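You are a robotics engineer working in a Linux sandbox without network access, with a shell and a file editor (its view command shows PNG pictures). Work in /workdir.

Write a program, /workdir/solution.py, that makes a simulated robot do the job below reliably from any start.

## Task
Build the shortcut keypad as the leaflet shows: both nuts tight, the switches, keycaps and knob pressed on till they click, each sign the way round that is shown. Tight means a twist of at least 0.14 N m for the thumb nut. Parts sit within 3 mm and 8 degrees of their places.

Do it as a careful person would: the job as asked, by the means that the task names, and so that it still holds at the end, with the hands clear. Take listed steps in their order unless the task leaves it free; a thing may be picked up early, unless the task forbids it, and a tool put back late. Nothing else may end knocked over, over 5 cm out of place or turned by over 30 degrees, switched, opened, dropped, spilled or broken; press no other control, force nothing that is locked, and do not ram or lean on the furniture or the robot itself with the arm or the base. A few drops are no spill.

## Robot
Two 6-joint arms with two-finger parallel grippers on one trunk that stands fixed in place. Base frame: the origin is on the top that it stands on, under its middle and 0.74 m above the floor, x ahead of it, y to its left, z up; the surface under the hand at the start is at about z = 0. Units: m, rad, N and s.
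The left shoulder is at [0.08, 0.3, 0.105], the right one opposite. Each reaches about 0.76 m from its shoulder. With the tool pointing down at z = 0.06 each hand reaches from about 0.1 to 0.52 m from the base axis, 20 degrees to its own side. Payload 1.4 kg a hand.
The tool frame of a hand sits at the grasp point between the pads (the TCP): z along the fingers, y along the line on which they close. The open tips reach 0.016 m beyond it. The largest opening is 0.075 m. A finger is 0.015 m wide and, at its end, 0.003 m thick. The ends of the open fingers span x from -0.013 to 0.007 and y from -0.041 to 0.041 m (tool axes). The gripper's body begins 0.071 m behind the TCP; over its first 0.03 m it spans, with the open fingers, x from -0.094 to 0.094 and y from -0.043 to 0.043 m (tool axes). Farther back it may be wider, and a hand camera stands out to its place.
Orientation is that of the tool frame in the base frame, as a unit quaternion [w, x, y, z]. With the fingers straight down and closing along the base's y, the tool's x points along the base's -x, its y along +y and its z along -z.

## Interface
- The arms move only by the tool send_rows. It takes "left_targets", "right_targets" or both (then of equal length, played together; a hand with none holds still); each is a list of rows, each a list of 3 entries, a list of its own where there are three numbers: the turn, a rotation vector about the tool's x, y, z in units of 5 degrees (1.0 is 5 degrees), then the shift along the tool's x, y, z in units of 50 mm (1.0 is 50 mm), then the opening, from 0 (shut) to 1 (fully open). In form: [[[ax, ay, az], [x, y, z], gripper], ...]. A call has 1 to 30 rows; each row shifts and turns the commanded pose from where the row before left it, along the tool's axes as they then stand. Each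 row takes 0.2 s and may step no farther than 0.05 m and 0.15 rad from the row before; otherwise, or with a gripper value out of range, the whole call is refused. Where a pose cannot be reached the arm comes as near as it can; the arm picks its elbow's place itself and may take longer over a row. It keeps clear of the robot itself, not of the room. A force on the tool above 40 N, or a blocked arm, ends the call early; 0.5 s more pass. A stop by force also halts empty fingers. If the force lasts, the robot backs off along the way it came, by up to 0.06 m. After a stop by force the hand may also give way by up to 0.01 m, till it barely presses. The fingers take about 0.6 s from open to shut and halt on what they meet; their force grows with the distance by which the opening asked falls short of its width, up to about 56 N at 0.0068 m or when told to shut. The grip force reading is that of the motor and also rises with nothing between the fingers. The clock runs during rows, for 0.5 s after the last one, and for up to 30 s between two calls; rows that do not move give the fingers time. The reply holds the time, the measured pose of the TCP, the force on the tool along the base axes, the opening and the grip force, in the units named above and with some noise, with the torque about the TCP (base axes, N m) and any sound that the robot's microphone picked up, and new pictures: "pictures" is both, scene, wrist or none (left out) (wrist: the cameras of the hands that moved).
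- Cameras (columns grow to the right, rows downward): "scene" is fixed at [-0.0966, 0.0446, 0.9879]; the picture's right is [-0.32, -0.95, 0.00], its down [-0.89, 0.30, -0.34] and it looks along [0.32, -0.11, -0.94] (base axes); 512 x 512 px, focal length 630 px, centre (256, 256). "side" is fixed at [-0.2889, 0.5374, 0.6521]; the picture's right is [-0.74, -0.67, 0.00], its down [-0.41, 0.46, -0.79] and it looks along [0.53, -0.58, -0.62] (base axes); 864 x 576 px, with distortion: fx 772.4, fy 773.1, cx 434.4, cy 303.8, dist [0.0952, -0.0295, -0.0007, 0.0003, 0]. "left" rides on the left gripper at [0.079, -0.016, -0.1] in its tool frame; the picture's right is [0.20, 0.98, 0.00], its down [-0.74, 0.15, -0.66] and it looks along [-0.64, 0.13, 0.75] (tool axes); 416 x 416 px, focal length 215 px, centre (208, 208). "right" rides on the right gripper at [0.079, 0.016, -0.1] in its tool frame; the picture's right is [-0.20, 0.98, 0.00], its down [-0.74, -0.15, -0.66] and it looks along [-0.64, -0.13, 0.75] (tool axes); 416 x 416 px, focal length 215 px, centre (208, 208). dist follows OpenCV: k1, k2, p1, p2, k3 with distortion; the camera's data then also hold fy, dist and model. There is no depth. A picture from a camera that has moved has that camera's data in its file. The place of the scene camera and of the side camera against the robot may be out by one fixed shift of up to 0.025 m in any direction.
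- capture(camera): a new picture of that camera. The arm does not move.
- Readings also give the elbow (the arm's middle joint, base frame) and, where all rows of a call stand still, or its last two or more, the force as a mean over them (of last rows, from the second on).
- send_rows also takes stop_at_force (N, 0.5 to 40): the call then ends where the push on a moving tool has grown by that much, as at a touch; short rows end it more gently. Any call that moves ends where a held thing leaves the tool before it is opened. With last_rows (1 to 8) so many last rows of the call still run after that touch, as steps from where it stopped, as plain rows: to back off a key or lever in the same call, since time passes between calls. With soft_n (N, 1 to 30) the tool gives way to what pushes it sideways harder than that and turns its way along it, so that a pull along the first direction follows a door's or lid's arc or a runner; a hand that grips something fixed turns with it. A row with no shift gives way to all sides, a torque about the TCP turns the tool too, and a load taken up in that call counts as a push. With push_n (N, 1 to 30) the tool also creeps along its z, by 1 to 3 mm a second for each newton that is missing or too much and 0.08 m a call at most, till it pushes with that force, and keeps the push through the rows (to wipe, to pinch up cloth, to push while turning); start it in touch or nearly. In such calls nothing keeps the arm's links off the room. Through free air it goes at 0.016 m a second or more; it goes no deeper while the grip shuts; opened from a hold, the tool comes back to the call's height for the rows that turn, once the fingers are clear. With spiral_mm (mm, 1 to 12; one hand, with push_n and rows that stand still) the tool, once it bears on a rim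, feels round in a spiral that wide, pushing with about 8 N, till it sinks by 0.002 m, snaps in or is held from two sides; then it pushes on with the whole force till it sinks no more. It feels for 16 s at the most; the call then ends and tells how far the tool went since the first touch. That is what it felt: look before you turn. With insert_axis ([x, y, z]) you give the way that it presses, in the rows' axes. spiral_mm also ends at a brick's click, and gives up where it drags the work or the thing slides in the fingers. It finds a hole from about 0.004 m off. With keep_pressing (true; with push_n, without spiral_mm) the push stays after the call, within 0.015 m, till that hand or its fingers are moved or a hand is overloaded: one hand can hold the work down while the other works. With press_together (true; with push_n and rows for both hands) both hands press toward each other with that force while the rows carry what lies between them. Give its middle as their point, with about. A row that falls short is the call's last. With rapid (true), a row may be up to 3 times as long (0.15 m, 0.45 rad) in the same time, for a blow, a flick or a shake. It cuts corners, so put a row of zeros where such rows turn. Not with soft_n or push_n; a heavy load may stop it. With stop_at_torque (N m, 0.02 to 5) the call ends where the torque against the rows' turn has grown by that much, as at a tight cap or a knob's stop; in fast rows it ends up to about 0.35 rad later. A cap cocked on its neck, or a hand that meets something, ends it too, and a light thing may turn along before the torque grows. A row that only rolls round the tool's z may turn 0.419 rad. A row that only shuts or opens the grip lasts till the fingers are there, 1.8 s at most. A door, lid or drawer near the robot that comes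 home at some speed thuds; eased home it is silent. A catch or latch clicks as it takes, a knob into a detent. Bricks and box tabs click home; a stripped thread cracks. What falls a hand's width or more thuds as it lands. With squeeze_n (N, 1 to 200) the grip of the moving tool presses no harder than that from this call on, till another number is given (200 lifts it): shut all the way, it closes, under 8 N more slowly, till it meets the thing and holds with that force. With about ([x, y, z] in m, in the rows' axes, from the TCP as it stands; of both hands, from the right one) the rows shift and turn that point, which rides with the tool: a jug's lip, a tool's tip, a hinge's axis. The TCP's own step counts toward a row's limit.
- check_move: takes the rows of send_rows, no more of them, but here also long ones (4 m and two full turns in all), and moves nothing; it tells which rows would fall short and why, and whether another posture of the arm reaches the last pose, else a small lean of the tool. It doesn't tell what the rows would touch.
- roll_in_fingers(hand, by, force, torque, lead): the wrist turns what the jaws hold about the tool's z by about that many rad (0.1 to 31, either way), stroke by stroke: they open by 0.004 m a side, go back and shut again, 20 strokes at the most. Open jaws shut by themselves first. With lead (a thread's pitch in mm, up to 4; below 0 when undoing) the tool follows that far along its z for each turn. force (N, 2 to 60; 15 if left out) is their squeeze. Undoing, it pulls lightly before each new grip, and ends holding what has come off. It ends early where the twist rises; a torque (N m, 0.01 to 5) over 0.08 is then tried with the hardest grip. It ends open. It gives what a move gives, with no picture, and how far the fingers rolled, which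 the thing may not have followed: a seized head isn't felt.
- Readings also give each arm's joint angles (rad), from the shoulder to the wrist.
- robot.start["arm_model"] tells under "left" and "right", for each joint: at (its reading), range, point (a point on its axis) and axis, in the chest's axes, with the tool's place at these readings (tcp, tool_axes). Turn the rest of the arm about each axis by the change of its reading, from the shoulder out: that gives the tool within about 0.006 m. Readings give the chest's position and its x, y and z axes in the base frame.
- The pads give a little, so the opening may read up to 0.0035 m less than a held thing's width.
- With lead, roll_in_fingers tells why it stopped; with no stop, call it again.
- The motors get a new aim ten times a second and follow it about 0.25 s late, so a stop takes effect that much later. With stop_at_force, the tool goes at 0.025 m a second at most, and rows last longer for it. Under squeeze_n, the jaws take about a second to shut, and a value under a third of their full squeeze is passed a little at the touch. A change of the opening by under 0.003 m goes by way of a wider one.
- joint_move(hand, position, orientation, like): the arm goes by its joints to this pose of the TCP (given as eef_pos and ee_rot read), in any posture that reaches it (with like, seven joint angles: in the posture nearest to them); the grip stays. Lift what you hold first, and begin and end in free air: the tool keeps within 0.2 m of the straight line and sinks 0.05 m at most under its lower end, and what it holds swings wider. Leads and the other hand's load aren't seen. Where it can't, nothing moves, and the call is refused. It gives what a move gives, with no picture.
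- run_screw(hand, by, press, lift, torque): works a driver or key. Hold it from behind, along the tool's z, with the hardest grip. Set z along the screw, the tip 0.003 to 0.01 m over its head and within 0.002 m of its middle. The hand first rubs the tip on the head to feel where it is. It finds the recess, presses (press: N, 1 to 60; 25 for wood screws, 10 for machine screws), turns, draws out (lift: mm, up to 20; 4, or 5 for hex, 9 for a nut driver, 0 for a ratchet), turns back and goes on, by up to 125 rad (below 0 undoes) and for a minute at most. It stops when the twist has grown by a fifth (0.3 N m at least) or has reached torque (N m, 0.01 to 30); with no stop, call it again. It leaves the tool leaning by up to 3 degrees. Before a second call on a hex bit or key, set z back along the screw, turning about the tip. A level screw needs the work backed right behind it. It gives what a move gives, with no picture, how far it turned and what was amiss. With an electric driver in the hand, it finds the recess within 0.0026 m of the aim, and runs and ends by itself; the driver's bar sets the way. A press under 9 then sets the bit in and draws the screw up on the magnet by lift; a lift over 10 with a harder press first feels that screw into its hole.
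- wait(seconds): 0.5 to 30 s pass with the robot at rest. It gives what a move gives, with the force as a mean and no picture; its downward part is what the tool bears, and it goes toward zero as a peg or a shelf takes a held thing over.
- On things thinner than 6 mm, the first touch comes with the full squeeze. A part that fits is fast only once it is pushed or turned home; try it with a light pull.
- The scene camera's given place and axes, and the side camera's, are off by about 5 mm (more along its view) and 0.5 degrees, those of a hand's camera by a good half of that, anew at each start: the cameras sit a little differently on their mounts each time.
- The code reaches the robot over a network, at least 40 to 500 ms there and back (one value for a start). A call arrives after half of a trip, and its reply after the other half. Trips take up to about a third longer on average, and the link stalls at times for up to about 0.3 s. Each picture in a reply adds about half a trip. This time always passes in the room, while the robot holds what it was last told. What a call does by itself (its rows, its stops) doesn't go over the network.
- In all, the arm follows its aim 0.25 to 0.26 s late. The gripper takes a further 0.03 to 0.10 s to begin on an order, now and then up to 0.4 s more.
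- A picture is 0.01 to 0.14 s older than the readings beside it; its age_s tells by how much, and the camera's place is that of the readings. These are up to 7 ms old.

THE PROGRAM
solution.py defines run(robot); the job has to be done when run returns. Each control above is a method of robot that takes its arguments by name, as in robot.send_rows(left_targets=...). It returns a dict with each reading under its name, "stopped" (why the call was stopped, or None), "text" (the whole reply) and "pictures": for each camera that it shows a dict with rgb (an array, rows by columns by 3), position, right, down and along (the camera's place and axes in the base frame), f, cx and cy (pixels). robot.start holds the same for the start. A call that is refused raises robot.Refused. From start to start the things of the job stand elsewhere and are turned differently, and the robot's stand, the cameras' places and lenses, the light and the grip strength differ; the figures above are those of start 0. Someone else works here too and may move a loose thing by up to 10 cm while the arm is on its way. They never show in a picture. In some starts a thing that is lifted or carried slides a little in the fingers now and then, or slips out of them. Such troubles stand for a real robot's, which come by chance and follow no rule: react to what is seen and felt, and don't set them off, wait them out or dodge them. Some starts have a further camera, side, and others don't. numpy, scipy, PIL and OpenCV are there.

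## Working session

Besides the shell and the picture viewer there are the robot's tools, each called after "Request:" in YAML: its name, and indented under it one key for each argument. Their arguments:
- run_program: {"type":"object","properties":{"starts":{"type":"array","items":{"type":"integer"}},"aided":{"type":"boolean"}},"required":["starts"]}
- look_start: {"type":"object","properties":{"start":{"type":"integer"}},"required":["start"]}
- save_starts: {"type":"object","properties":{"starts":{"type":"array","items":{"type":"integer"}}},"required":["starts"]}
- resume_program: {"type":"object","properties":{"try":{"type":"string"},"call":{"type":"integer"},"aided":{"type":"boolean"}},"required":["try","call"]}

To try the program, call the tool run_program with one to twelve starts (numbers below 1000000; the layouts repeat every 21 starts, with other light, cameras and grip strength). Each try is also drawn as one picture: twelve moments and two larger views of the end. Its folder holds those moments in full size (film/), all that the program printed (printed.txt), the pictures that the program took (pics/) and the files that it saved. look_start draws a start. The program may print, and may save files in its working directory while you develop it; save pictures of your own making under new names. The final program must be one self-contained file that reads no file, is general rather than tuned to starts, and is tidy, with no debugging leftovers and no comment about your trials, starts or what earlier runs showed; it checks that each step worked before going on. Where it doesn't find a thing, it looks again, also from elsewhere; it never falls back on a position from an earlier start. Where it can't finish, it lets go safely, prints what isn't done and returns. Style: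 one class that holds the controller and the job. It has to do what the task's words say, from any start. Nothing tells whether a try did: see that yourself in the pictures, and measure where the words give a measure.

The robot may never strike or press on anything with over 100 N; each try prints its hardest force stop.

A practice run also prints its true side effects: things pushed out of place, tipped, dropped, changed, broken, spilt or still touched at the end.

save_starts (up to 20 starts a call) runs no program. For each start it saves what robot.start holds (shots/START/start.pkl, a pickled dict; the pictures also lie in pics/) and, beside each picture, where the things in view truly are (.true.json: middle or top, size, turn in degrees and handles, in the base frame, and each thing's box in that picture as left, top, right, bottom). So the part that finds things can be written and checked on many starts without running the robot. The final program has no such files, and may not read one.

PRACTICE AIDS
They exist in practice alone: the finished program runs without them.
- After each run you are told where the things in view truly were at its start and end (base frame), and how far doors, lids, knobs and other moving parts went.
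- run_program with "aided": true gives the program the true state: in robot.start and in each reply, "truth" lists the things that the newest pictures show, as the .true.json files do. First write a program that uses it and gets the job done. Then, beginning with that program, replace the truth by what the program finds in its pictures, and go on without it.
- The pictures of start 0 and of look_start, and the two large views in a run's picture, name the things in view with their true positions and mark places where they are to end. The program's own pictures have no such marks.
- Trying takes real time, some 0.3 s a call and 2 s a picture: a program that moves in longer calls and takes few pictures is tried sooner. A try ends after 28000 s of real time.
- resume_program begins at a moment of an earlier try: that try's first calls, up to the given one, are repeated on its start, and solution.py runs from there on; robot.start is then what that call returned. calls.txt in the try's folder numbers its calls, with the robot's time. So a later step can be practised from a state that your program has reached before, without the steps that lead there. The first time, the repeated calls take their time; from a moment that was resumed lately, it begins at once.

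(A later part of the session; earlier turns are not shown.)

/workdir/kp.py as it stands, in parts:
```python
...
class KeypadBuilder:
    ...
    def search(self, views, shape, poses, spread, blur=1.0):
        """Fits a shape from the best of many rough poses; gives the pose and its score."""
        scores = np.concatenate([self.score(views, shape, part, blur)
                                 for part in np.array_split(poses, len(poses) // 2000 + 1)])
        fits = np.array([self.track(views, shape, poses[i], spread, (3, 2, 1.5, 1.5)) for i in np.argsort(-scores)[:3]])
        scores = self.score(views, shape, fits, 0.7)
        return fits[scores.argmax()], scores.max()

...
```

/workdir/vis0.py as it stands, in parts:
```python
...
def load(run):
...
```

```bash
cd /workdir && cat src/20_arm.py && cat hs3.py hs2.py
```

```text
class Stuck(Exception):
    """The job cannot go on."""


class Mishap(Exception):
    """A step went wrong and may be tried again."""


class KeypadBuilder:
    """The controller of both arms, and the job."""

    def __init__(self, robot):
        self.robot = robot
        self.reply = robot.start
        self.arms = [self.make_arm('left', 1), self.make_arm('right', -1)]
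        self.sounds = []
        self.clicks = 0
        self.sprung = 0
        self.views = []
        self.things = leaflet()
        self.base, self.board, self.plate = self.things[:3]
        self.nuts = self.things[3:5]
        self.base.slot, self.base.done = np.eye(4), True
        self.fixtures = []
        self.clutter = cKDTree(np.empty((0, 2)))
        self.table = (0.26, 0.0), (0.32, 0.7)
        self.rear = level(0.6)
        self.busy = None

    push = 10  # DEV
    def note(self, *what): pass  # DEV

    # ------------------------------------------------------------------ kinematics

    def make_arm(self, name, side):
        start = self.robot.start
        model, picture = start['arm_model'][name], start['pictures'][name]
        chest = np.array([0, 0, start['chest position'][2]])
        home, limits = np.array(model['at'])[JOINTS], np.array(model['range'])[JOINTS]
        limits[2, 0] = STRAIGHT_ELBOW
        tool_axes = Rotation.from_matrix(np.array(model['tool_axes']).T).as_matrix()
        camera_axes = np.c_[picture['right'], picture['down'], picture['along']]
        camera = frame(Rotation.from_matrix(camera_axes).as_matrix(), picture['position'])
        tcp = frame(tool_axes, model['tcp'] + chest)
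        lens = np.array([[picture['f'], 0, picture['cx'] - 0.5],
                         [0, picture['f'], picture['cy'] - 0.5], [0, 0, 1]])
        return Record(name=name, side=side, home=home, limits=limits,
                      points=np.array(model['point'])[JOINTS] + chest,
                      axes=unit(np.array(model['axis'])[JOINTS]), tcp=tcp, lens=lens,
                      mount=inv(tcp) @ camera, errors=USUAL_ERRORS.copy(), motor=home.copy(),
                      link=home.copy(), aim=home.copy(), opening=1.0, gap=FULL_GAP, load=None, hold=None)

    @staticmethod
    def chain(arm, joints):
        """The tool's pose as the motors tell it, with each joint's axis and a point on it."""
        spins = turn(arm.axes * (joints - arm.home)[..., None])
        steps = frame(spins, arm.points - (spins @ arm.points[..., None])[..., 0])
        poses = np.stack(list(itertools.accumulate(np.moveaxis(steps, -3, 0), np.matmul)), -3)
        axes = (poses[..., :3, :3] @ arm.axes[..., None])[..., 0]
        points = (poses[..., :3, :3] @ arm.points[..., None])[..., 0] + poses[..., :3, 3]
        return poses[..., 5, :, :] @ arm.tcp, axes, points

    def jacobian(self, arm, joints, offset=np.eye(4)):
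        tcp, axes, points = self.chain(arm, joints)
        shifts = np.cross(axes, (tcp @ offset)[..., None, :3, 3] - points)
        return np.swapaxes(np.concatenate([shifts, axes], -1), -1, -2)

    def tool(self, arm, joints=None, errors=None):
        """The tool's true pose: the joints are off, and they sag under the links' weight."""
        joints = arm.link if joints is None else joints
        offset, sag, foot, _ = np.moveaxis(arm.errors if errors is None else errors, -2, 0)
        tcp, axes, points = self.chain(arm, joints)
        middles = points.copy()
        middles[..., 1:3, :] = (points[..., 1:3, :] + points[..., 2:4, :]) / 2
        middles[..., 5, :] = (tcp @ [-0.04, 0, -0.12, 1])[..., :3]
        beyond = np.triu(np.tile(LINK_MASSES, (6, 1)))
        levers = beyond @ middles - beyond.sum(1)[:, None] * points
        torques = (axes * np.cross(levers, [0, 0, -9.81])).sum(-1)
        return twist(foot) @ self.chain(arm, joints + offset + sag * torques)[0]

    def solve(self, arm, goal, margin=0.03):
        """The joints that truly put the tool at the goals, and which goals they reach."""
        wrist = goal @ [-0.044, 0, -0.166, 1]
        bearing = np.arctan2(wrist[..., 1] - arm.points[0, 1], wrist[..., 0] - arm.points[0, 0])
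        roll = wrap(np.arctan2(-goal[..., 0, 1], goal[..., 1, 1]) - bearing)
        joints = np.stack(np.broadcast_arrays(-bearing * arm.side, 0.3, 1.6, 1.2, 1.57, roll * arm.side), -1)
        for _ in range(12):
            pose = self.tool(arm, joints)
            skew = np.cross(pose[..., :3, :3], goal[..., :3, :3], axis=-2).sum(-1) / 2
            error = np.concatenate([(goal - pose)[..., :3, 3], skew], -1)
            if abs(error).max(initial=0) < 1e-5:
                break
            jacobian = self.jacobian(arm, joints)
            flipped = np.swapaxes(jacobian, -1, -2)
            step = np.linalg.solve(flipped @ jacobian + 1e-6 * np.eye(6), flipped @ error[..., None])[..., 0]
            joints = joints + step / np.maximum(1, abs(step).max(-1, keepdims=True) / 0.5)
        inside = (joints > arm.limits[:, 0] + margin) & (joints < arm.limits[:, 1] - margin)
        return joints, inside.all(-1) & (abs(error).max(-1) < 2e-4)

    @staticmethod
    def within(arm, joints):
        return np.clip(joints, *(arm.limits + [0.01, -0.01]).T)

    # ------------------------------------------------------------------ motion

    def read_joints(self, arm):
        """The joint readings, made finer by the reading of the tool's pose."""
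        joints = np.array(self.reply[arm.name + '_joint angles'])[JOINTS]
        w, x, y, z = self.reply[arm.name + '_ee_rot']
        pose = self.chain(arm, joints)[0]
        error = np.r_[self.reply[arm.name + '_eef_pos'] - pose[:3, 3],
                      (Rotation.from_quat([x, y, z, w]) * Rotation.from_matrix(pose[:3, :3].T)).as_rotvec()]
        weights = 1 / np.repeat([5e-5, 6e-4], 3)
        system = self.jacobian(arm, joints) * weights[:, None]
        return joints + np.linalg.solve(system.T @ system + np.eye(6) / 5e-4 ** 2, system.T @ (error * weights))

    def steps(self, arm, path):
        """The tool's shift and turn from each joint aim to the next."""
        poses = self.chain(arm, np.array(path))[0]
        return np.array([untwist(step) for step in inv(poses[:-1]) @ poses[1:]]).reshape(-1, 2, 3)

    def command(self, control, arm, path, **options):
        """Hands joint aims to a control as rows, and counts the clicks of parts that latch or spring out."""
        rows = [[(spin / (5 * DEG)).tolist(), (shift / 0.05).tolist(), arm.opening]
                for shift, spin in self.steps(arm, [arm.aim, *path])]
        try:
            reply = control(**{arm.name + '_targets': rows}, **options)
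        except self.robot.Refused as refusal:
            raise Mishap('the robot refused a move: %s' % refusal) from None
        heard = re.findall(r'\w+', reply.get('heard') or '')
        self.sounds += heard
        self.clicks += heard.count('snap') - heard.count('pop')
        self.sprung += heard.count('pop')
        return reply

    def send(self, arm, path, free=True, look=False, **options):
        """Plays joint aims, one a row, and notes where the arm has got to."""
        longest = np.array([0.046, 0.142]) * (3 if options.get('rapid') else 1)
        path = self.within(arm, path)
        for _ in range(3):
            counts = (norm(self.steps(arm, [arm.aim, *path]), axis=2) / longest).max(1)
            path = [aim for start, goal, count in zip([arm.aim, *path], path, counts)
                    for aim in np.linspace(start, goal, int(count) + 2)[1:]]
        if len(path) + look > 30:
            self.send(arm, path[:24], free, **options)
            return self.send(arm, path[24:], free, look, **options)
        self.reply = self.command(self.robot.send_rows, arm, path + path[-1:] * look,
                                  pictures='wrist' if look else 'none', **options)
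        motor = self.read_joints(arm)
        arm.motor, arm.aim = motor, motor + self.lag(arm, path, motor, free)
        arm.link = np.clip(arm.link, motor - BACKLASH, motor + BACKLASH)
        arm.gap = self.reply[arm.name + '_finger_gap']
        if arm.load and arm.gap < arm.load.kind.width - 5 * MM:
            raise Mishap('the %s slipped out of the fingers' % arm.load.name)
        if self.reply['stopped'] and 'stop_at_torque' not in options:
            raise Mishap('the %s arm was stopped: %s' % (arm.name, self.reply['stopped']))
        self.note('short?', [value for key, value in self.reply.items() if 'out of reach' in key])
        return self.make_view(arm) if look else None

    def fell_short(self):
        return any('out of reach' in key for key in self.reply)

    def lag(self, arm, path, motor, free):
        """How far the robot's aim lies from its joints after a path.  Rows are only steps, so errors would add up;
        but in free air nothing else than friction holds a joint back."""
        lag = path[-1] - motor
        if self.reply['stopped']:
            return 0 * lag
        if self.fell_short():
            return lag.clip(-SLIDE, SLIDE)
        if not free or abs(self.reply[arm.name + '_wrist_force'][2]) > 3:
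            return lag
        joints, stretch = arm.motor, 0
        for aim in path:
            step = joints.clip(aim - SLIDE, aim + SLIDE) - joints
            joints, stretch = joints + step, np.where(step * stretch < 0, step, stretch + step)
        return (lag + 0.25 * (abs(stretch) > 0.012) * (np.sign(stretch) * SLIDE - lag)).clip(-STICK, STICK)

    def route(self, arm, stops, pace=1.0):
        """Aims on straight lines in joint space, the last beyond the goal by what friction will take."""
        last = stops[-1] - ([arm.link] + list(stops))[-2]
        stops, path = [arm.aim, *stops[:-1], stops[-1] + np.tanh(last / 0.01) * (SLIDE + BACKLASH)], []
        for start, goal in zip(stops, stops[1:]):
            count = 20 * (norm(self.steps(arm, np.linspace(start, goal, 21)), axis=2) / [0.04, 0.135]).max()
            path += [*np.linspace(start, goal, int(count / pace) + 2)[1:], goal]
        return path[:-1]

    def glide(self, arm, joints, pace=1.0, **options):
        return self.send(arm, self.route(arm, [joints], pace), rapid=pace > 1, **options)

    def move(self, arm, pose, **options):
        return self.glide(arm, self.above(arm, pose)[0], **options)

    def above(self, arm, pose, rise=0.0):
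        """The joints for poses raised by so much; where wrist or elbow would end its range, the tool tips outward."""
        pose = level(0, 0, rise) @ pose
        across = unit(np.cross(pose[..., :3, 3] - arm.points[0], [0, 0, 1]))
        joints, reached = self.solve(arm, pose)
        for _ in range(6):
            excess = np.maximum(joints[..., 3:4] - arm.limits[3, 1] + 0.05,
                                0.4 * (STRAIGHT_ELBOW + 0.05 - joints[..., 2:3])).clip(0, 0.3)
            if excess.max() < 0.015:
                break
            pose = frame(turn(across * excess) @ pose[..., :3, :3], pose[..., :3, 3])
            joints, reached = self.solve(arm, pose)
        return self.within(arm, joints), reached

    def grip(self, arm, gap, **options):
        arm.opening = float(np.clip(gap / FULL_GAP, 0, 1))
        return self.send(arm, [arm.aim], free=False, **options)

    def landing(self, arm, offset, height, joints=None):
        """The joints that bring a frame on the tool to a height by the shoulder alone."""
        joints = (arm.link if joints is None else joints).copy()
        for _ in range(3):
            joints[1] += (height - (self.tool(arm, joints) @ offset)[2, 3]) / self.jacobian(arm, joints, offset)[2, 1]
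        return joints

    def hover(self, arm, offset, goal, rise, **options):
        """Goes to where the shoulder alone has to sink by so much to bring a frame on the tool to the goal."""
        joints = self.above(arm, goal @ inv(offset))[0]
        return self.glide(arm, self.landing(arm, offset, goal[2, 3] + rise, joints), **options)

    def trim(self, arm, goal, tolerance, band, offset=np.eye(4), rise=0.0, lever=0.0):
        """Nudges single joints past their friction till a frame on the tool is at a goal, or would sink onto it
        from a rise.  The height has to be right within a band, and a turn about z counts by how far it moves
        the end of the lever."""
        for _ in range(10):
            joints = self.landing(arm, offset, goal[2, 3]) if rise else arm.link
            pose, jacobian = self.tool(arm, joints) @ offset, self.jacobian(arm, joints, offset)
            error = np.r_[(goal - pose)[:3, 3], 0, 0, wrap(heading(goal) - heading(pose))]
            askew = abs(error[5]) * lever > 2 * tolerance
            step, used = np.zeros(6), [0, 1, 2] + [5] * bool(askew)
            if askew or norm(error[:2]) > tolerance or abs(error[2]) > band:
                step[used] = np.linalg.solve(jacobian[np.ix_(used, used)], error[used])
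                step[:3] *= abs(step[:3]) * norm(jacobian[:3, :3].T / [tolerance, tolerance, band], axis=1) > 0.7
            if rise:
                lift = self.landing(arm, offset, goal[2, 3] + rise, arm.link + step * [1, 0, 1, 1, 1, 1])[1] - arm.link[1]
                step[1] = lift * (abs(lift * jacobian[2, 1]) > band)
            way, lag = np.sign(step), arm.aim - arm.motor
            self.note('  trim', error[[0, 1, 2, 5]] / MM, step / MM, lag / MM)
            if not step.any() or (way * lag > 2.2 * STICK).any():
                break
            slack = way * (arm.link - arm.motor) + BACKLASH
            nudge = np.maximum(way * lag + np.maximum(0.6 * abs(step), 0.3 * SLIDE), SLIDE + slack + abs(step))
            self.send(arm, [arm.motor + np.where(step, way * nudge, lag * [1, 0.3, 0.3, 0.3, 0.3, 0.3])], free=False)

    def sink(self, arm, offset, height, force=0.0):
        """Takes a frame on the tool to a height, and so far beyond that it would push with a force.  Only the
        shoulder moves, so that friction keeps the other joints as they are."""
        height -= force * (self.jacobian(arm, arm.link, offset)[2, 1] ** 2 / STIFFNESS[1] + 0.45 * MM)
        start = arm.motor + (arm.aim - arm.motor) * [0.6, 1, 0, 0.3, 0.3, 0.3]
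        end, shoulder = start.copy(), self.landing(arm, offset, height)[1]
        end[1] = shoulder + SLIDE[1] * np.sign(shoulder - arm.link[1])
        count = int(abs(height - (self.tool(arm) @ offset)[2, 3]) / (3.5 * MM)) + 2
        self.send(arm, np.linspace(start, end, count), free=False)

    def descend(self, arm, offset, height, past):
        """Sinks till a frame on the tool bears on what it should meet at a height, or is so far past it, or
        something clicks; gives how far past it has got."""
        heard = len(self.sounds)
        for force in np.arange(4, 20, 2.5):
            self.sink(arm, offset, height, force)
            push = self.reply[arm.name + '_wrist_force'][2]
            sunk = height - (self.tool(arm) @ offset)[2, 3] - GIVE * push
            if push > 3.3 or sunk > past or 'snap' in self.sounds[heard:]:
                break
        self.note('descend', sunk / MM, force, push)
        return sunk

    def press(self, arm, pose, force, pace=0.12, aside=(0, 0), **options):
        """Aims at a pose and so far beyond it that the tool pushes down, and maybe aside, with a force."""
        joints = self.above(arm, pose)[0]
        torques = [*aside, -force] @ self.jacobian(arm, joints)[:3]
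        return self.glide(arm, joints + torques * (1 / STIFFNESS + arm.errors[1]), pace, free=False, **options)
import pickle,sys,glob,numpy as np
d=glob.glob('runs/'+sys.argv[1])[0];lo,hi=map(int,sys.argv[2:4]);keys=sys.argv[4].split(',')
L=pickle.load(open(d+'/log.pkl','rb'));notes={}
for l in open(d+'/log.txt'):
    w=l.split()
    if len(w)>2 and w[0].isdigit(): notes.setdefault(int(w[0]),[]).append(w[2])
for i in range(lo,hi+1):
    n,k,r=L[i]
    if n!='send_rows': continue
    a='left' if 'left_targets' in k else 'right';p=np.array(r[a+'_eef_pos'])
    T=[t for t in r.get('truth') or [] if any(x in t['name'] for x in keys)]
    if 'nut' in keys and T: T=[min(T,key=lambda t:np.linalg.norm(t['centre']-p))]
    T=['%s %d,%d z%d-%d t%d y%d'%(t['name'][:3],t['centre'][0]*1e3,t['centre'][1]*1e3,round(t['foot_top_z'][0]*1e3),round(t['foot_top_z'][1]*1e3),t['tilt'],t.get('yaw',t.get('turn',0))) for t in T]
    print(i,a[0],len(k[a+'_targets']),'%.0f,%.0f,%.0f'%tuple(p*1e3),'j%.0f'%np.degrees(r[a+'_joint angles'][6]),'F%d,%d,%d'%tuple(np.round(r[a+'_wrist_force'])),'T%.2f'%r[a+'_ft_torque'][2],'g%.1f/%d'%(r[a+'_finger_gap']*1e3,r[a+'_finger_force']),r.get('heard') or '','STOP' if r['stopped'] else '',';'.join(T),','.join(notes.get(i,[])))
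import pickle,sys,glob
for d in sorted(glob.glob('runs/'+sys.argv[1])):
    L=pickle.load(open(d+'/log.pkl','rb'));notes={}
    for l in open(d+'/log.txt'):
        w=l.split()
        if len(w)>2 and w[0].isdigit() and w[2] in('checkpoint',): notes[int(w[0])]=' '.join(w[3:])
    out=[]
    for i,(n,k,r) in enumerate(L):
        if i in notes: out.append('|'+notes[i].split()[0][:4]+notes[i].split()[-1][0])
        h=r.get('heard')
        if h: out.append('%d:%s'%(i,h.replace(' ','')[:24]))
    print(d[9:],' '.join(out))
```

```bash
cd /workdir && python - <<'E'
import pickle,re
L=pickle.load(open('runs/063_start150/log.pkl','rb'))
for i in list(range(472,501))+list(range(530,541))+list(range(568,577)):
    n,k,r=L[i]
    t=r.get('text','')
    snd=[l for l in t.split('\n') if re.search('sound|heard|snap|pop|click',l)]
    T=[(x['name'][:6],[round(z*1e3,1) for z in x['foot_top_z']],x.get('turn'),x['tilt']) for x in r.get('truth') or [] if 'purple' in x['name'] or 'yellow' in x['name']]
    print(i,n,round(r.get('clock',0),1),r.get('left_finger_gap'),r.get('right_finger_gap'),r.get('left_wrist_force'),r.get('right_wrist_force'),snd,T)
E
sed -n '/TRIAL/,$p' runs/063_start149/log.txt | cut -c1-150 | head -70
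```

```text
472 send_rows 838.4 0.0297 0.0331 [0.0, 0.2, 0.3] [0.1, 0.1, 0.3] [] [('yellow', [20.0, 35.0], None, 0), ('purple', [32.0, 43.0], None, 0)]
473 send_rows 840.0 0.0297 0.0171 [-0.3, 0.4, 0.3] [0.0, -0.1, 2.8] [] [('yellow', [20.0, 35.0], None, 0), ('purple', [32.0, 43.0], None, 0)]
474 send_rows 841.6 0.0297 0.0171 [-0.4, 0.1, 0.3] [0.3, 0.4, 12.5] [] [('yellow', [20.0, 35.0], None, 0), ('purple', [32.0, 43.0], None, 0)]
475 send_rows 843.0 0.0297 0.0171 [-0.8, -0.4, 1.0] [-0.1, 1.1, 11.5] [] [('yellow', [20.0, 35.0], None, 0), ('purple', [32.0, 43.0], None, 1)]
476 send_rows 844.3 0.0297 0.0171 [0.0, -0.2, 0.8] [-0.7, -0.6, 8.5] [] [('yellow', [20.0, 35.0], None, 0), ('purple', [32.0, 43.0], None, 0)]
477 send_rows 845.7 0.0297 0.0171 [0.3, 0.1, 1.0] [0.5, 0.4, 10.5] ['heard: pop'] [('yellow', [19.0, 35.0], None, 1), ('purple', [31.0, 43.0], None, 2)]
478 send_rows 847.0 0.0297 0.0171 [-0.4, -0.5, 0.6] [-1.2, -0.8, 9.6] [] [('yellow', [19.0, 35.0], None, 1), ('purple', [31.0, 42.0], None, 1)]
479 send_rows 848.5 0.0297 0.0392 [0.2, 0.0, -0.3] [-0.5, 0.5, 0.1] [] [('yellow', [20.0, 35.0], None, 0), ('purple', [32.0, 43.0], None, 0)]
480 send_rows 849.7 0.0297 0.0392 [0.0, 0.0, 0.0] [-0.4, -0.6, -0.5] [] [('yellow', [20.0, 35.0], None, 0), ('purple', [32.0, 43.0], None, 0)]
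481 check_move 0 None None None None [] [('yellow', [20.0, 35.0], None, 0), ('purple', [32.0, 43.0], None, 0)]
482 check_move 0 None None None None [] [('yellow', [20.0, 35.0], None, 0), ('purple', [32.0, 43.0], None, 0)]
483 check_move 0 None None None None [] [('yellow', [20.0, 35.0], None, 0), ('purple', [32.0, 43.0], None, 0)]
484 send_rows 852.3 0.0297 0.0014 [0.3, -0.6, -0.8] [0.0, -0.1, 0.5] [] [('yellow', [20.0, 35.0], None, 0), ('purple', [32.0, 43.0], None, 0)]
485 send_rows 853.6 0.0297 0.0004 [0.9, -1.0, -0.2] [1.1, 2.9, 0.2] [] [('yellow', [20.0, 35.0], None, 0), ('purple', [32.0, 43.0], None, 0)]
486 send_rows 855.5 0.0297 0.0004 [-0.6, 0.7, -0.6] [-0.3, -1.3, 3.5] [] [('yellow', [19.0, 35.0], None, 0), ('purple', [31.0, 42.0], None, 0)]
487 send_rows 856.6 0.0297 0.0004 [0.3, 0.1, 0.2] [-0.4, -0.5, -0.5] [] [('yellow', [20.0, 35.0], None, 0), ('purple', [32.0, 43.0], None, 0)]
488 send_rows 857.8 0.0297 0.0325 [0.2, 0.5, -1.0] [0.3, 0.2, -0.5] [] [('yellow', [20.0, 35.0], None, 0), ('purple', [32.0, 43.0], None, 0)]
489 send_rows 859.0 0.0297 0.0325 [0.5, -0.8, -0.6] [-0.3, -0.6, -0.1] [] [('yellow', [20.0, 35.0], None, 0), ('purple', [32.0, 43.0], None, 0)]
490 send_rows 860.5 0.0297 0.0168 [0.0, -1.1, -0.1] [0.2, 1.0, 2.3] [] [('yellow', [19.0, 35.0], None, 0), ('purple', [31.0, 43.0], None, 1)]
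491 send_rows 862.1 0.0297 0.0168 [-0.7, -0.5, 0.2] [-0.2, 1.5, 9.6] [] [('yellow', [19.0, 35.0], None, 0), ('purple', [31.0, 43.0], None, 1)]
492 send_rows 864.3 0.0297 0.0168 [-0.2, -0.4, -0.6] [0.3, 0.4, 8.9] [] [('yellow', [19.0, 35.0], None, 0), ('purple', [31.0, 43.0], None, 1)]
493 send_rows 866.5 0.0297 0.0168 [-0.6, -0.2, 0.8] [0.3, 0.4, 10.1] [] [('yellow', [19.0, 35.0], None, 0), ('purple', [31.0, 43.0], None, 1)]
494 send_rows 868.4 0.0297 0.0168 [0.1, -0.5, 0.1] [-0.6, 0.5, 8.3] [] [('yellow', [19.0, 35.0], None, 0), ('purple', [31.0, 43.0], None, 1)]
495 send_rows 870.4 0.0297 0.0168 [0.4, 0.6, 0.2] [1.0, 0.3, 10.2] [] [('yellow', [19.0, 35.0], None, 0), ('purple', [31.0, 43.0], None, 1)]
496 send_rows 872.4 0.0297 0.0175 [-0.4, -0.5, -0.6] [0.3, 1.9, 9.4] ['heard: snap'] [('yellow', [20.0, 35.0], None, 0), ('purple', [32.0, 43.0], None, 0)]
497 send_rows 873.9 0.0297 0.0209 [-0.2, 1.4, -0.1] [0.8, 0.7, 5.2] [] [('yellow', [20.0, 35.0], None, 0), ('purple', [32.0, 43.0], None, 0)]
498 send_rows 880.5 0.0297 0.018 [0.2, -0.3, 0.6] [0.1, 0.0, -1.3] ['heard: pop'] [('yellow', [24.0, 40.0], None, 0), ('purple', [36.0, 47.0], None, 0)]
499 send_rows 881.9 0.0297 0.0398 [0.8, 0.7, 0.1] [-0.1, -0.6, -0.1] [] [('yellow', [21.0, 36.0], None, 0), ('purple', [33.0, 44.0], None, 0)]
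500 send_rows 883.1 0.0297 0.0398 [0.6, -1.0, -0.2] [-1.0, -0.2, -1.9] [] [('yellow', [21.0, 36.0], None, 0), ('purple', [33.0, 44.0], None, 0)]
530 send_rows 919.3 0.0297 0.0172 [0.9, 0.0, 0.5] [-0.3, 1.3, 9.2] [] [('yellow', [19.0, 35.0], None, 0), ('purple', [31.0, 42.0], None, 0)]
531 send_rows 921.2 0.0297 0.0172 [0.6, -0.6, -0.1] [0.7, 1.7, 9.1] [] [('yellow', [19.0, 35.0], None, 0), ('purple', [31.0, 42.0], None, 0)]
532 send_rows 923.2 0.0297 0.0168 [-0.2, -0.1, -0.4] [-0.7, -0.3, 6.0] [] [('yellow', [20.0, 35.0], None, 0), ('purple', [31.0, 43.0], None, 1)]
533 send_rows 925.2 0.0297 0.0169 [-0.2, -0.2, -0.4] [0.5, 0.5, 6.3] [] [('yellow', [19.0, 35.0], None, 0), ('purple', [31.0, 43.0], None, 1)]
534 send_rows 927.2 0.0297 0.0169 [-0.1, 0.4, -0.3] [-0.3, 1.2, 8.9] [] [('yellow', [19.0, 35.0], None, 0), ('purple', [31.0, 43.0], None, 1)]
535 send_rows 928.4 0.0297 0.0213 [-0.2, 0.2, 0.5] [-0.5, 0.6, 9.3] ['heard: snap'] [('yellow', [20.0, 35.0], None, 0), ('purple', [31.0, 43.0], None, 2)]
536 send_rows 934.0 0.0297 0.0192 [-0.3, -0.4, 0.1] [-0.1, -0.3, 0.3] ['heard: pop'] [('yellow', [20.0, 35.0], None, 0), ('purple', [32.0, 43.0], None, 0)]
537 send_rows 939.4 0.0297 0.0176 [-0.2, 0.2, 0.2] [0.0, -1.9, -1.0] [] [('yellow', [23.0, 41.0], None, 5), ('purple', [35.0, 48.0], None, 5)]
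538 send_rows 940.5 0.0297 0.0399 [-0.1, 1.2, -0.4] [0.8, 1.6, 0.4] [] [('yellow', [21.0, 36.0], None, 0), ('purple', [33.0, 44.0], None, 0)]
539 send_rows 941.7 0.0297 0.0399 [0.0, -0.4, -0.8] [0.6, 0.5, -1.3] [] [('yellow', [21.0, 36.0], None, 0), ('purple', [33.0, 44.0], None, 0)]
540 capture 0 None None None None [] [('yellow', [21.0, 36.0], None, 0), ('purple', [33.0, 44.0], None, 0)]
568 send_rows 979.1 0.0297 0.0172 [-0.5, -0.1, 0.6] [0.2, 1.1, 10.1] [] [('yellow', [19.0, 35.0], None, 0), ('purple', [31.0, 42.0], None, 0)]
569 send_rows 981.1 0.0297 0.0173 [0.3, 0.3, 0.0] [0.5, 1.0, 8.1] [] [('yellow', [19.0, 35.0], None, 0), ('purple', [31.0, 43.0], None, 0)]
570 send_rows 983.0 0.0297 0.0177 [-0.3, 0.0, 0.0] [1.3, 0.4, 9.2] ['heard: snap'] [('yellow', [20.0, 35.0], None, 0), ('purple', [32.0, 43.0], None, 1)]
571 send_rows 984.1 0.0297 0.0217 [0.0, 0.3, -0.9] [1.4, -0.5, 4.4] [] [('yellow', [20.0, 35.0], None, 0), ('purple', [32.0, 43.0], None, 0)]
572 send_rows 989.7 0.0297 0.0199 [-0.1, 0.9, 0.1] [-0.6, -1.4, -0.2] ['heard: pop'] [('yellow', [20.0, 35.0], None, 1), ('purple', [32.0, 43.0], None, 0)]
573 send_rows 992.5 0.0297 0.0182 [0.6, 0.0, -0.5] [-0.7, -0.9, 0.1] [] [('yellow', [25.0, 40.0], None, 1), ('purple', [37.0, 48.0], None, 1)]
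574 send_rows 994.0 0.0297 0.0397 [-0.5, -0.4, 0.2] [0.4, 0.3, -0.3] [] [('yellow', [21.0, 36.0], None, 0), ('purple', [33.0, 44.0], None, 0)]
575 send_rows 995.1 0.0297 0.0397 [0.7, 0.2, 0.5] [-0.1, -0.4, -0.2] [] [('yellow', [21.0, 36.0], None, 0), ('purple', [33.0, 44.0], None, 0)]
576 capture 0 None None None None [] [('yellow', [21.0, 36.0], None, 0), ('purple', [33.0, 44.0], None, 0)]
371 653s TRIAL 2 11 2
373 653s plan purple keycap True right False 7.1 0.00 2 10.0 [200.0 80.0]
375 659s confirm purple keycap 0.41 [0.8 -0.4 -0.1] 0 #42 | z0-11 t0
377 660s   trim [0.3 1.0 -1.0 -7.0] [0.0 0.0 0.0 0.0 0.0 0.0] [5.5 10.3 8.9 -11.4 2.5 12.0]
379 663s felt -0.58 0.00 8.0 [0.7 -4.2]
380 664s   trim [0.0 2.5 1.1 0.2] [7.0 10.2 -10.4 0.0 0.0 0.0] [5.2 -0.3 -11.1 -2.4 -8.4 6.1]
381 665s   trim [-0.5 0.6 0.6 -4.2] [0.0 0.0 0.0 0.0 0.0 0.0] [6.6 6.4 -8.0 -0.4 -4.4 1.9]
382 666s before 0.49 [-0.6 0.6 0.6 0.4 -0.4 0.3] #43
383 667s gap 17.1 [0.5 -0.7 -0.5] | z0-11 t0
393 681s plan purple keycap True right True 2.1 0.00 2 10.0 [240.3 -79.1]
395 685s keypad 0.44 [1.0 0.2 0.2 -0.6 0.1 -0.4] #44
396 686s   trim [-0.2 0.9 0.0 6.5] [0.0 0.0 0.0 0.0 0.0 0.0] [-0.4 -9.6 11.0 -11.6 -3.7 -7.3]
397 688s descend 0.23 4.0 4.0
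400 694s confirm purple keycap 0.37 [0.1 0.0 0.2] 0 #45 | z0-11 t0
402 695s   trim [-2.0 0.7 -1.4 2.6] [5.3 0.0 -0.0 0.0 0.0 0.0] [7.1 10.6 8.1 -7.5 0.0 7.3]
403 696s   trim [-1.0 0.2 -1.6 1.4] [0.0 0.0 0.0 0.0 0.0 0.0] [8.7 3.4 2.4 -2.1 2.8 1.8]
405 699s felt 0.46 0.00 5.8 [1.8 -2.3]
406 700s   trim [-0.8 1.6 1.9 1.7] [3.6 -3.0 -3.3 0.0 0.0 0.0] [4.7 -9.3 -2.9 -1.9 -4.3 2.5]
407 701s   trim [-1.0 0.4 0.8 1.6] [0.0 0.0 0.0 0.0 0.0 0.0] [6.5 -11.5 -6.0 -1.2 -1.7 -0.3]
408 702s before 0.40 [-0.5 0.2 0.9 0.2 0.0 1.8] #46
409 704s gap 17.1 [-0.5 -0.9 -0.8] | z0-11 t0
412 710s load 0.44 [0.5 -0.1 0.7 0.1 -0.3 0.1] #47 | z52-63 t1
412 710s keypad 0.44 [0.3 -0.1 0.0 0.0 -0.1 -0.0] #48
414 713s easedgrip 2 17.1 0.10 []
415 714s keypad 0.47 [-0.0 -0.3 0.0 0.1 -0.0 0.1] #49
415 714s   trim [-0.7 1.1 0.0 6.7] [4.2 11.1 -1.4 0.0 0.0 0.0] [-2.2 9.3 11.0 -11.5 -8.2 -8.3]
416 715s   trim [-0.7 0.5 0.0 3.8] [3.0 0.0 0.0 0.0 0.0 0.0] [5.6 11.3 -7.4 -3.1 -4.6 -2.4]
417 716s   trim [-0.5 0.4 0.0 3.2] [2.4 0.0 0.0 0.0 0.0 0.0] [7.2 3.5 -2.3 -0.8 -0.7 -0.2]
418 717s   trim [-0.1 0.2 0.0 1.8] [0.0 0.0 0.0 0.0 0.0 0.0] [7.2 1.4 -0.8 -0.6 -0.1 -0.1]
418 717s aligned [-1.3 0.6 6.8 0.6 0.9 -0.0] | z25-45 t39
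421 722s descend 10.7 9.0 0.10
421 722s sunk [4.2 -1.1 -10.7 -3.7 -2.9 -0.2] 0.20 | z22-44 t33
422 724s bear 4 [-0.6 0.4 -7.2 -0.5 -0.1 0.1] 0.40
424 726s load 0.21 [-0.0 -0.0 4.9 0.1 -0.2 0.2] #50 | z22-44 t33
425 727s keypad 0.46 [-0.1 -0.1 -0.1 -0.2 0.1 -0.0] #51
425 727s   trim [-0.2 0.5 0.0 0.2] [1.6 0.0 -1.2 0.0 0.0 0.0] [-4.0 10.2 -5.0 -4.4 -8.8 -5.7]
426 728s   trim [-0.2 0.5 0.0 0.7] [1.7 0.0 -1.0 0.0 0.0 0.0] [6.2 4.2 -7.2 -2.0 -3.0 -2.2]
427 729s   trim [-1.4 -0.9 0.0 -1.4] [2.1 0.0 5.9 0.0 0.0 0.0] [6.7 1.3 -3.1 -0.2 -1.2 1.3]
428 730s   trim [-0.6 -0.3 0.0 -1.3] [1.1 0.0 2.1 0.0 0.0 0.0] [7.3 0.0 10.6 -1.5 -0.0 -0.4]
429 731s   trim [0.7 1.1 0.0 -1.9] [0.0 0.0 -4.7 0.0 0.0 0.0] [7.5 1.5 5.4 0.1 -0.5 -0.5]
430 732s   trim [0.3 0.1 0.0 -3.3] [0.0 0.0 0.0 0.0 0.0 0.0] [5.3 0.0 -6.6 -1.4 -1.8 -0.9]
430 732s aligned [-1.6 0.1 7.4 1.2 1.1 0.3] | z22-44 t33
434 738s descend 6.8 11.5 5.1
434 738s sunk [1.5 -0.6 -7.3 -2.9 -2.1 0.2] 0.00 | z21-43 t29
435 740s bear 4 [0.1 0.2 -3.5 -0.4 -0.0 -0.0] 1.9
437 743s load 0.27 [-0.4 -0.4 5.4 0.2 -0.2 0.0] #52 | z21-43 t29
438 744s keypad 0.46 [0.4 -0.2 -0.4 -0.2 -0.1 -0.0] #53
438 744s   trim [-0.9 -0.7 0.0 1.8] [0.0 0.0 4.1 0.0 0.0 0.0] [-2.8 12.8 -0.1 -1.6 -6.2 -6.7]
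439 745s   trim [0.1 1.6 0.0 3.7] [3.0 0.0 -4.8 0.0 0.0 0.0] [-0.6 2.4 2.9 -1.2 -1.7 -1.6]
440 746s   trim [0.1 0.7 0.0 2.7] [1.2 0.0 -2.4 0.0 0.0 0.0] [5.3 -0.3 -8.8 -1.0 -0.6 -1.3]
441 747s   trim [-0.5 0.0 0.0 2.7] [1.4 0.0 1.1 0.0 0.0 0.0] [6.5 0.5 -8.3 0.7 -0.6 -0.5]
442 748s   trim [-0.1 0.0 0.0 0.4] [0.0 0.0 0.0 0.0 0.0 0.0] [6.8 -0.1 7.9 -0.8 0.7 1.3]
442 748s aligned [-1.4 0.5 6.4 0.9 1.4 0.1] | z21-43 t29
444 752s descend 0.91 6.5 5.6
444 752s sunk [0.2 0.2 -1.5 -2.5 -0.3 -0.0] 0.00 | z21-43 t29
445 753s bear 4 [-0.4 -0.4 2.2 -0.3 0.2 0.1] 7.0
447 756s load 0.25 [-0.1 -0.5 5.3 0.3 -0.2 0.2] #54 | z21-43 t29
448 757s keypad 0.45 [-0.2 0.5 0.1 0.4 0.0 -0.0] #55
448 757s   trim [0.4 -0.4 0.0 1.5] [-2.0 0.0 -0.0 0.0 0.0 0.0] [-5.0 11.2 8.7 -7.6 -7.3 -8.2]
449 758s   trim [0.2 0.1 0.0 4.3] [0.0 10.0 0.0 0.0 0.0 0.0] [-3.8 4.1 3.7 -4.0 -1.0 -2.8]
450 759s   trim [0.5 0.3 0.0 5.1] [-0.0 0.0 -2.0 0.0 0.0 0.0] [-2.4 16.5 0.3 -1.9 2.9 -0.1]
451 760s   trim [0.4 -0.0 0.0 6.2] [0.0 11.7 0.0 0.0 0.0 0.0] [-2.9 3.6 -2.5 -6.3 1.3 -1.0]
452 761s   trim [0.5 -0.7 0.0 6.5] [-2.9 0.0 0.0 0.0 0.0 0.0] [-2.5 13.7 -0.9 -0.1 3.5 -0.5]
453 762s   trim [0.5 -0.5 0.0 9.2] [-2.4 0.0 0.0 0.0 0.0 0.0] [-5.3 4.5 0.0 -0.8 2.8 -1.2]
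454 763s   trim [0.6 -0.3 0.0 9.3] [-2.3 0.0 -0.0 0.0 0.0 0.0] [-6.6 1.5 -0.0 -1.1 0.9 -0.3]
455 764s   trim [0.5 -0.2 0.0 10.5] [-1.9 0.0 -0.0 0.0 0.0 0.0] [-6.7 0.9 -0.3 0.1 1.7 -0.0]
456 765s   trim [0.7 0.5 0.0 11.2] [-0.0 9.2 -3.2 0.0 0.0 0.0] [-6.2 0.2 0.8 -3.7 1.8 1.1]
457 766s   trim [0.7 0.3 0.0 14.1] [-1.4 0.0 -2.4 0.0 0.0 0.0] [-5.2 18.1 -10.8 0.6 2.6 -1.6]
458 767s aligned [-2.0 0.8 8.5 -0.5 1.3 -0.8] | z21-43 t29
459 768s descend -4.3 4.0 6.5
```

```bash
cd /workdir; sed -n 1,162p src/15_shapes.py | grep -n -E "SLOTS|CAP|SWITCH|KNOB" | cut -c1-220; ls exp0*.py | tail -12; grep -n -E "press|force" exp05[5-9].py exp060.py | cut -c1-200 | head -20
```

```text
99:SLOTS = [-60, -36, -12, 12, 36, 60]
109:              *(drawn(oblong(4.5, 2.8, 2, x, 13), 2.5) for x in SLOTS),
110:              *(drawn(oblong(2.8, 2.8, 2, x)) for x in SLOTS[:5]),
111:              solid(oblong(11.3, 11.3, 2, SLOTS[5]), oblong(11.3, 11.3, 8.8, SLOTS[5]), step=2),
112:              solid(circle(6, 9, SLOTS[5], 12), circle(6, 18, SLOTS[5], 12), step=2),
114:             handle=SLOTS[5], width=11.3, tips=3, floor=2, entry=37, seat=18, force=5,
118:              *(drawn(oblong(14.2, 14.2, 4, x), 4) for x in SLOTS),
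124:SWITCH = kind(block(15, 15, 16), 4,
127:CAP = kind(block(17.5, 17.5, 11), 1,
130:KNOB = kind(block(21, 21, 17), 0, [solid(circle(21.2), circle(21, 15.8), step=3)],
133:SWITCH.tumbled = [tumbled(SWITCH, 90, *SWITCH.edges)]
134:CAP.tumbled = [tumbled(CAP, angle, *CAP.edges) for angle in (98.5, 180)]
135:KNOB.tumbled = [tumbled(KNOB, angle, *KNOB.edges) for angle in (90, 180)]
148:            part('yellow switch', SWITCH, (218, 196, 58), x=SLOTS[2]),
149:            part('blue switch', SWITCH, (52, 101, 180), x=SLOTS[1]),
150:            part('red switch', SWITCH, (173, 57, 52), x=SLOTS[0]),
151:            part('green switch', SWITCH, (55, 126, 70), x=SLOTS[3]),
152:            part('brown switch', SWITCH, (115, 83, 61), x=SLOTS[4]),
153:            part('teal keycap', CAP, (70, 156, 155), x=SLOTS[0],
155:            part('orange keycap', CAP, (233, 141, 60), x=SLOTS[1], marks=sign([(-2.5, 3.4), (3.9, 0)])),
156:            part('purple keycap', CAP, (135, 105, 186), x=SLOTS[2],
158:            part('pink keycap', CAP, (236, 164, 194), x=SLOTS[3],
160:            part('cream keycap', CAP, (210, 210, 196), x=SLOTS[4],
162:            part('knob', KNOB, (34, 36, 40), x=SLOTS[5])]
exp059.py
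exp061.py
exp062.py
exp059.py:16:            T=np.array(s.reply[arm.name+'_ft_torque']);s.note('rock',vec,a,T*100,np.array(s.reply[arm.name+'_wrist_force']),s.sounds[n:])
exp059.py:30:            s.hard=True;s.press_home(cap,28)grep: exp060.py: No such file or directory
```

```bash
cd /workdir && python hs2.py '061_start148'; python - <<'E'
import pickle,glob
# all pops that came within 4 calls after a cap snap
for d in sorted(glob.glob('runs/05[3-9]*')+glob.glob('runs/06*')):
    try: L=pickle.load(open(d+'/log.pkl','rb'));lines=open(d+'/log.txt').read().split('\n')
    except Exception: continue
    cur={};c=''
    for l in lines:
        w=l.split()
        if len(w)>2 and w[0].isdigit():
            if w[2]=='checkpoint': c=' '.join(w[3:])
            if w[2]=='BUILT': c='BUILT'
            cur.setdefault(int(w[0]),[]).append((c,w[2]))
    c=''
    for i,(n,k,r) in enumerate(L):
        if i in cur: c=cur[i][0][0]
        if 'pop' in (r.get('heard') or '') and 'cap' in c: print(d[5:],i,c,r['heard'],[x[1] for j in range(i-3,i+2) for x in cur.get(j,[])])
E
```

```text
start148 |boarb |platp |firsn |secon |yells 524:snap 526:pop 639:snap |blues 766:snap |reds 801:snap |grees 834:snap |brows 878:snap |tealk 928:snap |orank 954:snap,pop 1029:pop 1043:snap 1076:snap 1077:pop 1144:pop 1145:snap
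053_start88 963 teal keycap pop ['trim', 'trim', 'aligned', 'descend', 'sunk', 'bear', 'eased']
058_start105 1234 orange keycap pop ['trim', 'trim', 'aligned', 'descend', 'sunk', 'bear']
058_start106 1052 teal keycap pop ['aligned', 'descend', 'sunk', 'bear', 'eased']
058_start106 1168 teal keycap pop ['confirm', 'trim', 'descend', 'MISHAP']
058_start107 831 orange keycap pop ['trim', 'aligned', 'descend', 'sunk', 'bear', 'eased']
058_start110 588 teal keycap snap, pop ['keypad', 'trim', 'trim', 'trim', 'aligned']
058_start112 836 teal keycap pop ['aligned', 'descend', 'sunk', 'bear', 'eased']
058_start114 736 purple keycap pop ['trim', 'aligned', 'descend', 'sunk', 'bear', 'eased']
058_start117 807 purple keycap pop ['trim', 'aligned', 'descend', 'sunk', 'bear', 'eased']
059_start132 859 cream keycap pop ['trim', 'aligned', 'descend', 'sunk', 'bear', 'rock', 'eased']
059_start136 782 cream keycap pop ['bear', 'rock', 'rock', 'rock', 'eased']
059_start140 934 purple keycap pop ['aligned', 'descend', 'sunk', 'eased', 'left', 'make_fast']
059_start141 1044 cream keycap pop ['bear', 'rock', 'rock', 'rock', 'eased']
059_start142 1033 cream keycap pop ['aligned', 'descend', 'sunk', 'bear', 'rock', 'eased']
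059_start143 1075 cream keycap pop ['trim', 'aligned', 'descend', 'sunk', 'bear', 'rock', 'eased']
059_start144 920 cream keycap pop ['bear', 'rock', 'rock', 'rock', 'eased']
059_start146 1083 cream keycap pop ['rock', 'rock', 'rock', 'rock', 'eased']
059_start146 1155 cream keycap pop ['descend']
061_start137 1123 cream keycap pop ['pull', 'pull', 'pull']
061_start148 954 orange keycap snap, pop ['keypad', 'trim', 'trim', 'aligned', 'descend', 'sunk', 'eased']
061_start148 1029 orange keycap pop ['pull', 'pull', 'pull']
061_start148 1077 orange keycap pop ['trim', 'trim', 'aligned', 'descend', 'sunk', 'eased', 'left', 'make_fast']
061_start148 1144 orange keycap pop ['trim', 'pull']
061_start150 1051 cream keycap pop ['pull', 'pull', 'pull']
061_start154 989 cream keycap pop ['pull', 'pull', 'pull']
061_start155 976 cream keycap pop ['pull', 'pull', 'pull']
061_start156 996 cream keycap pop ['trim', 'pull', 'pull']
061_start159 1058 cream keycap pop ['pull', 'pull', 'pull']
```

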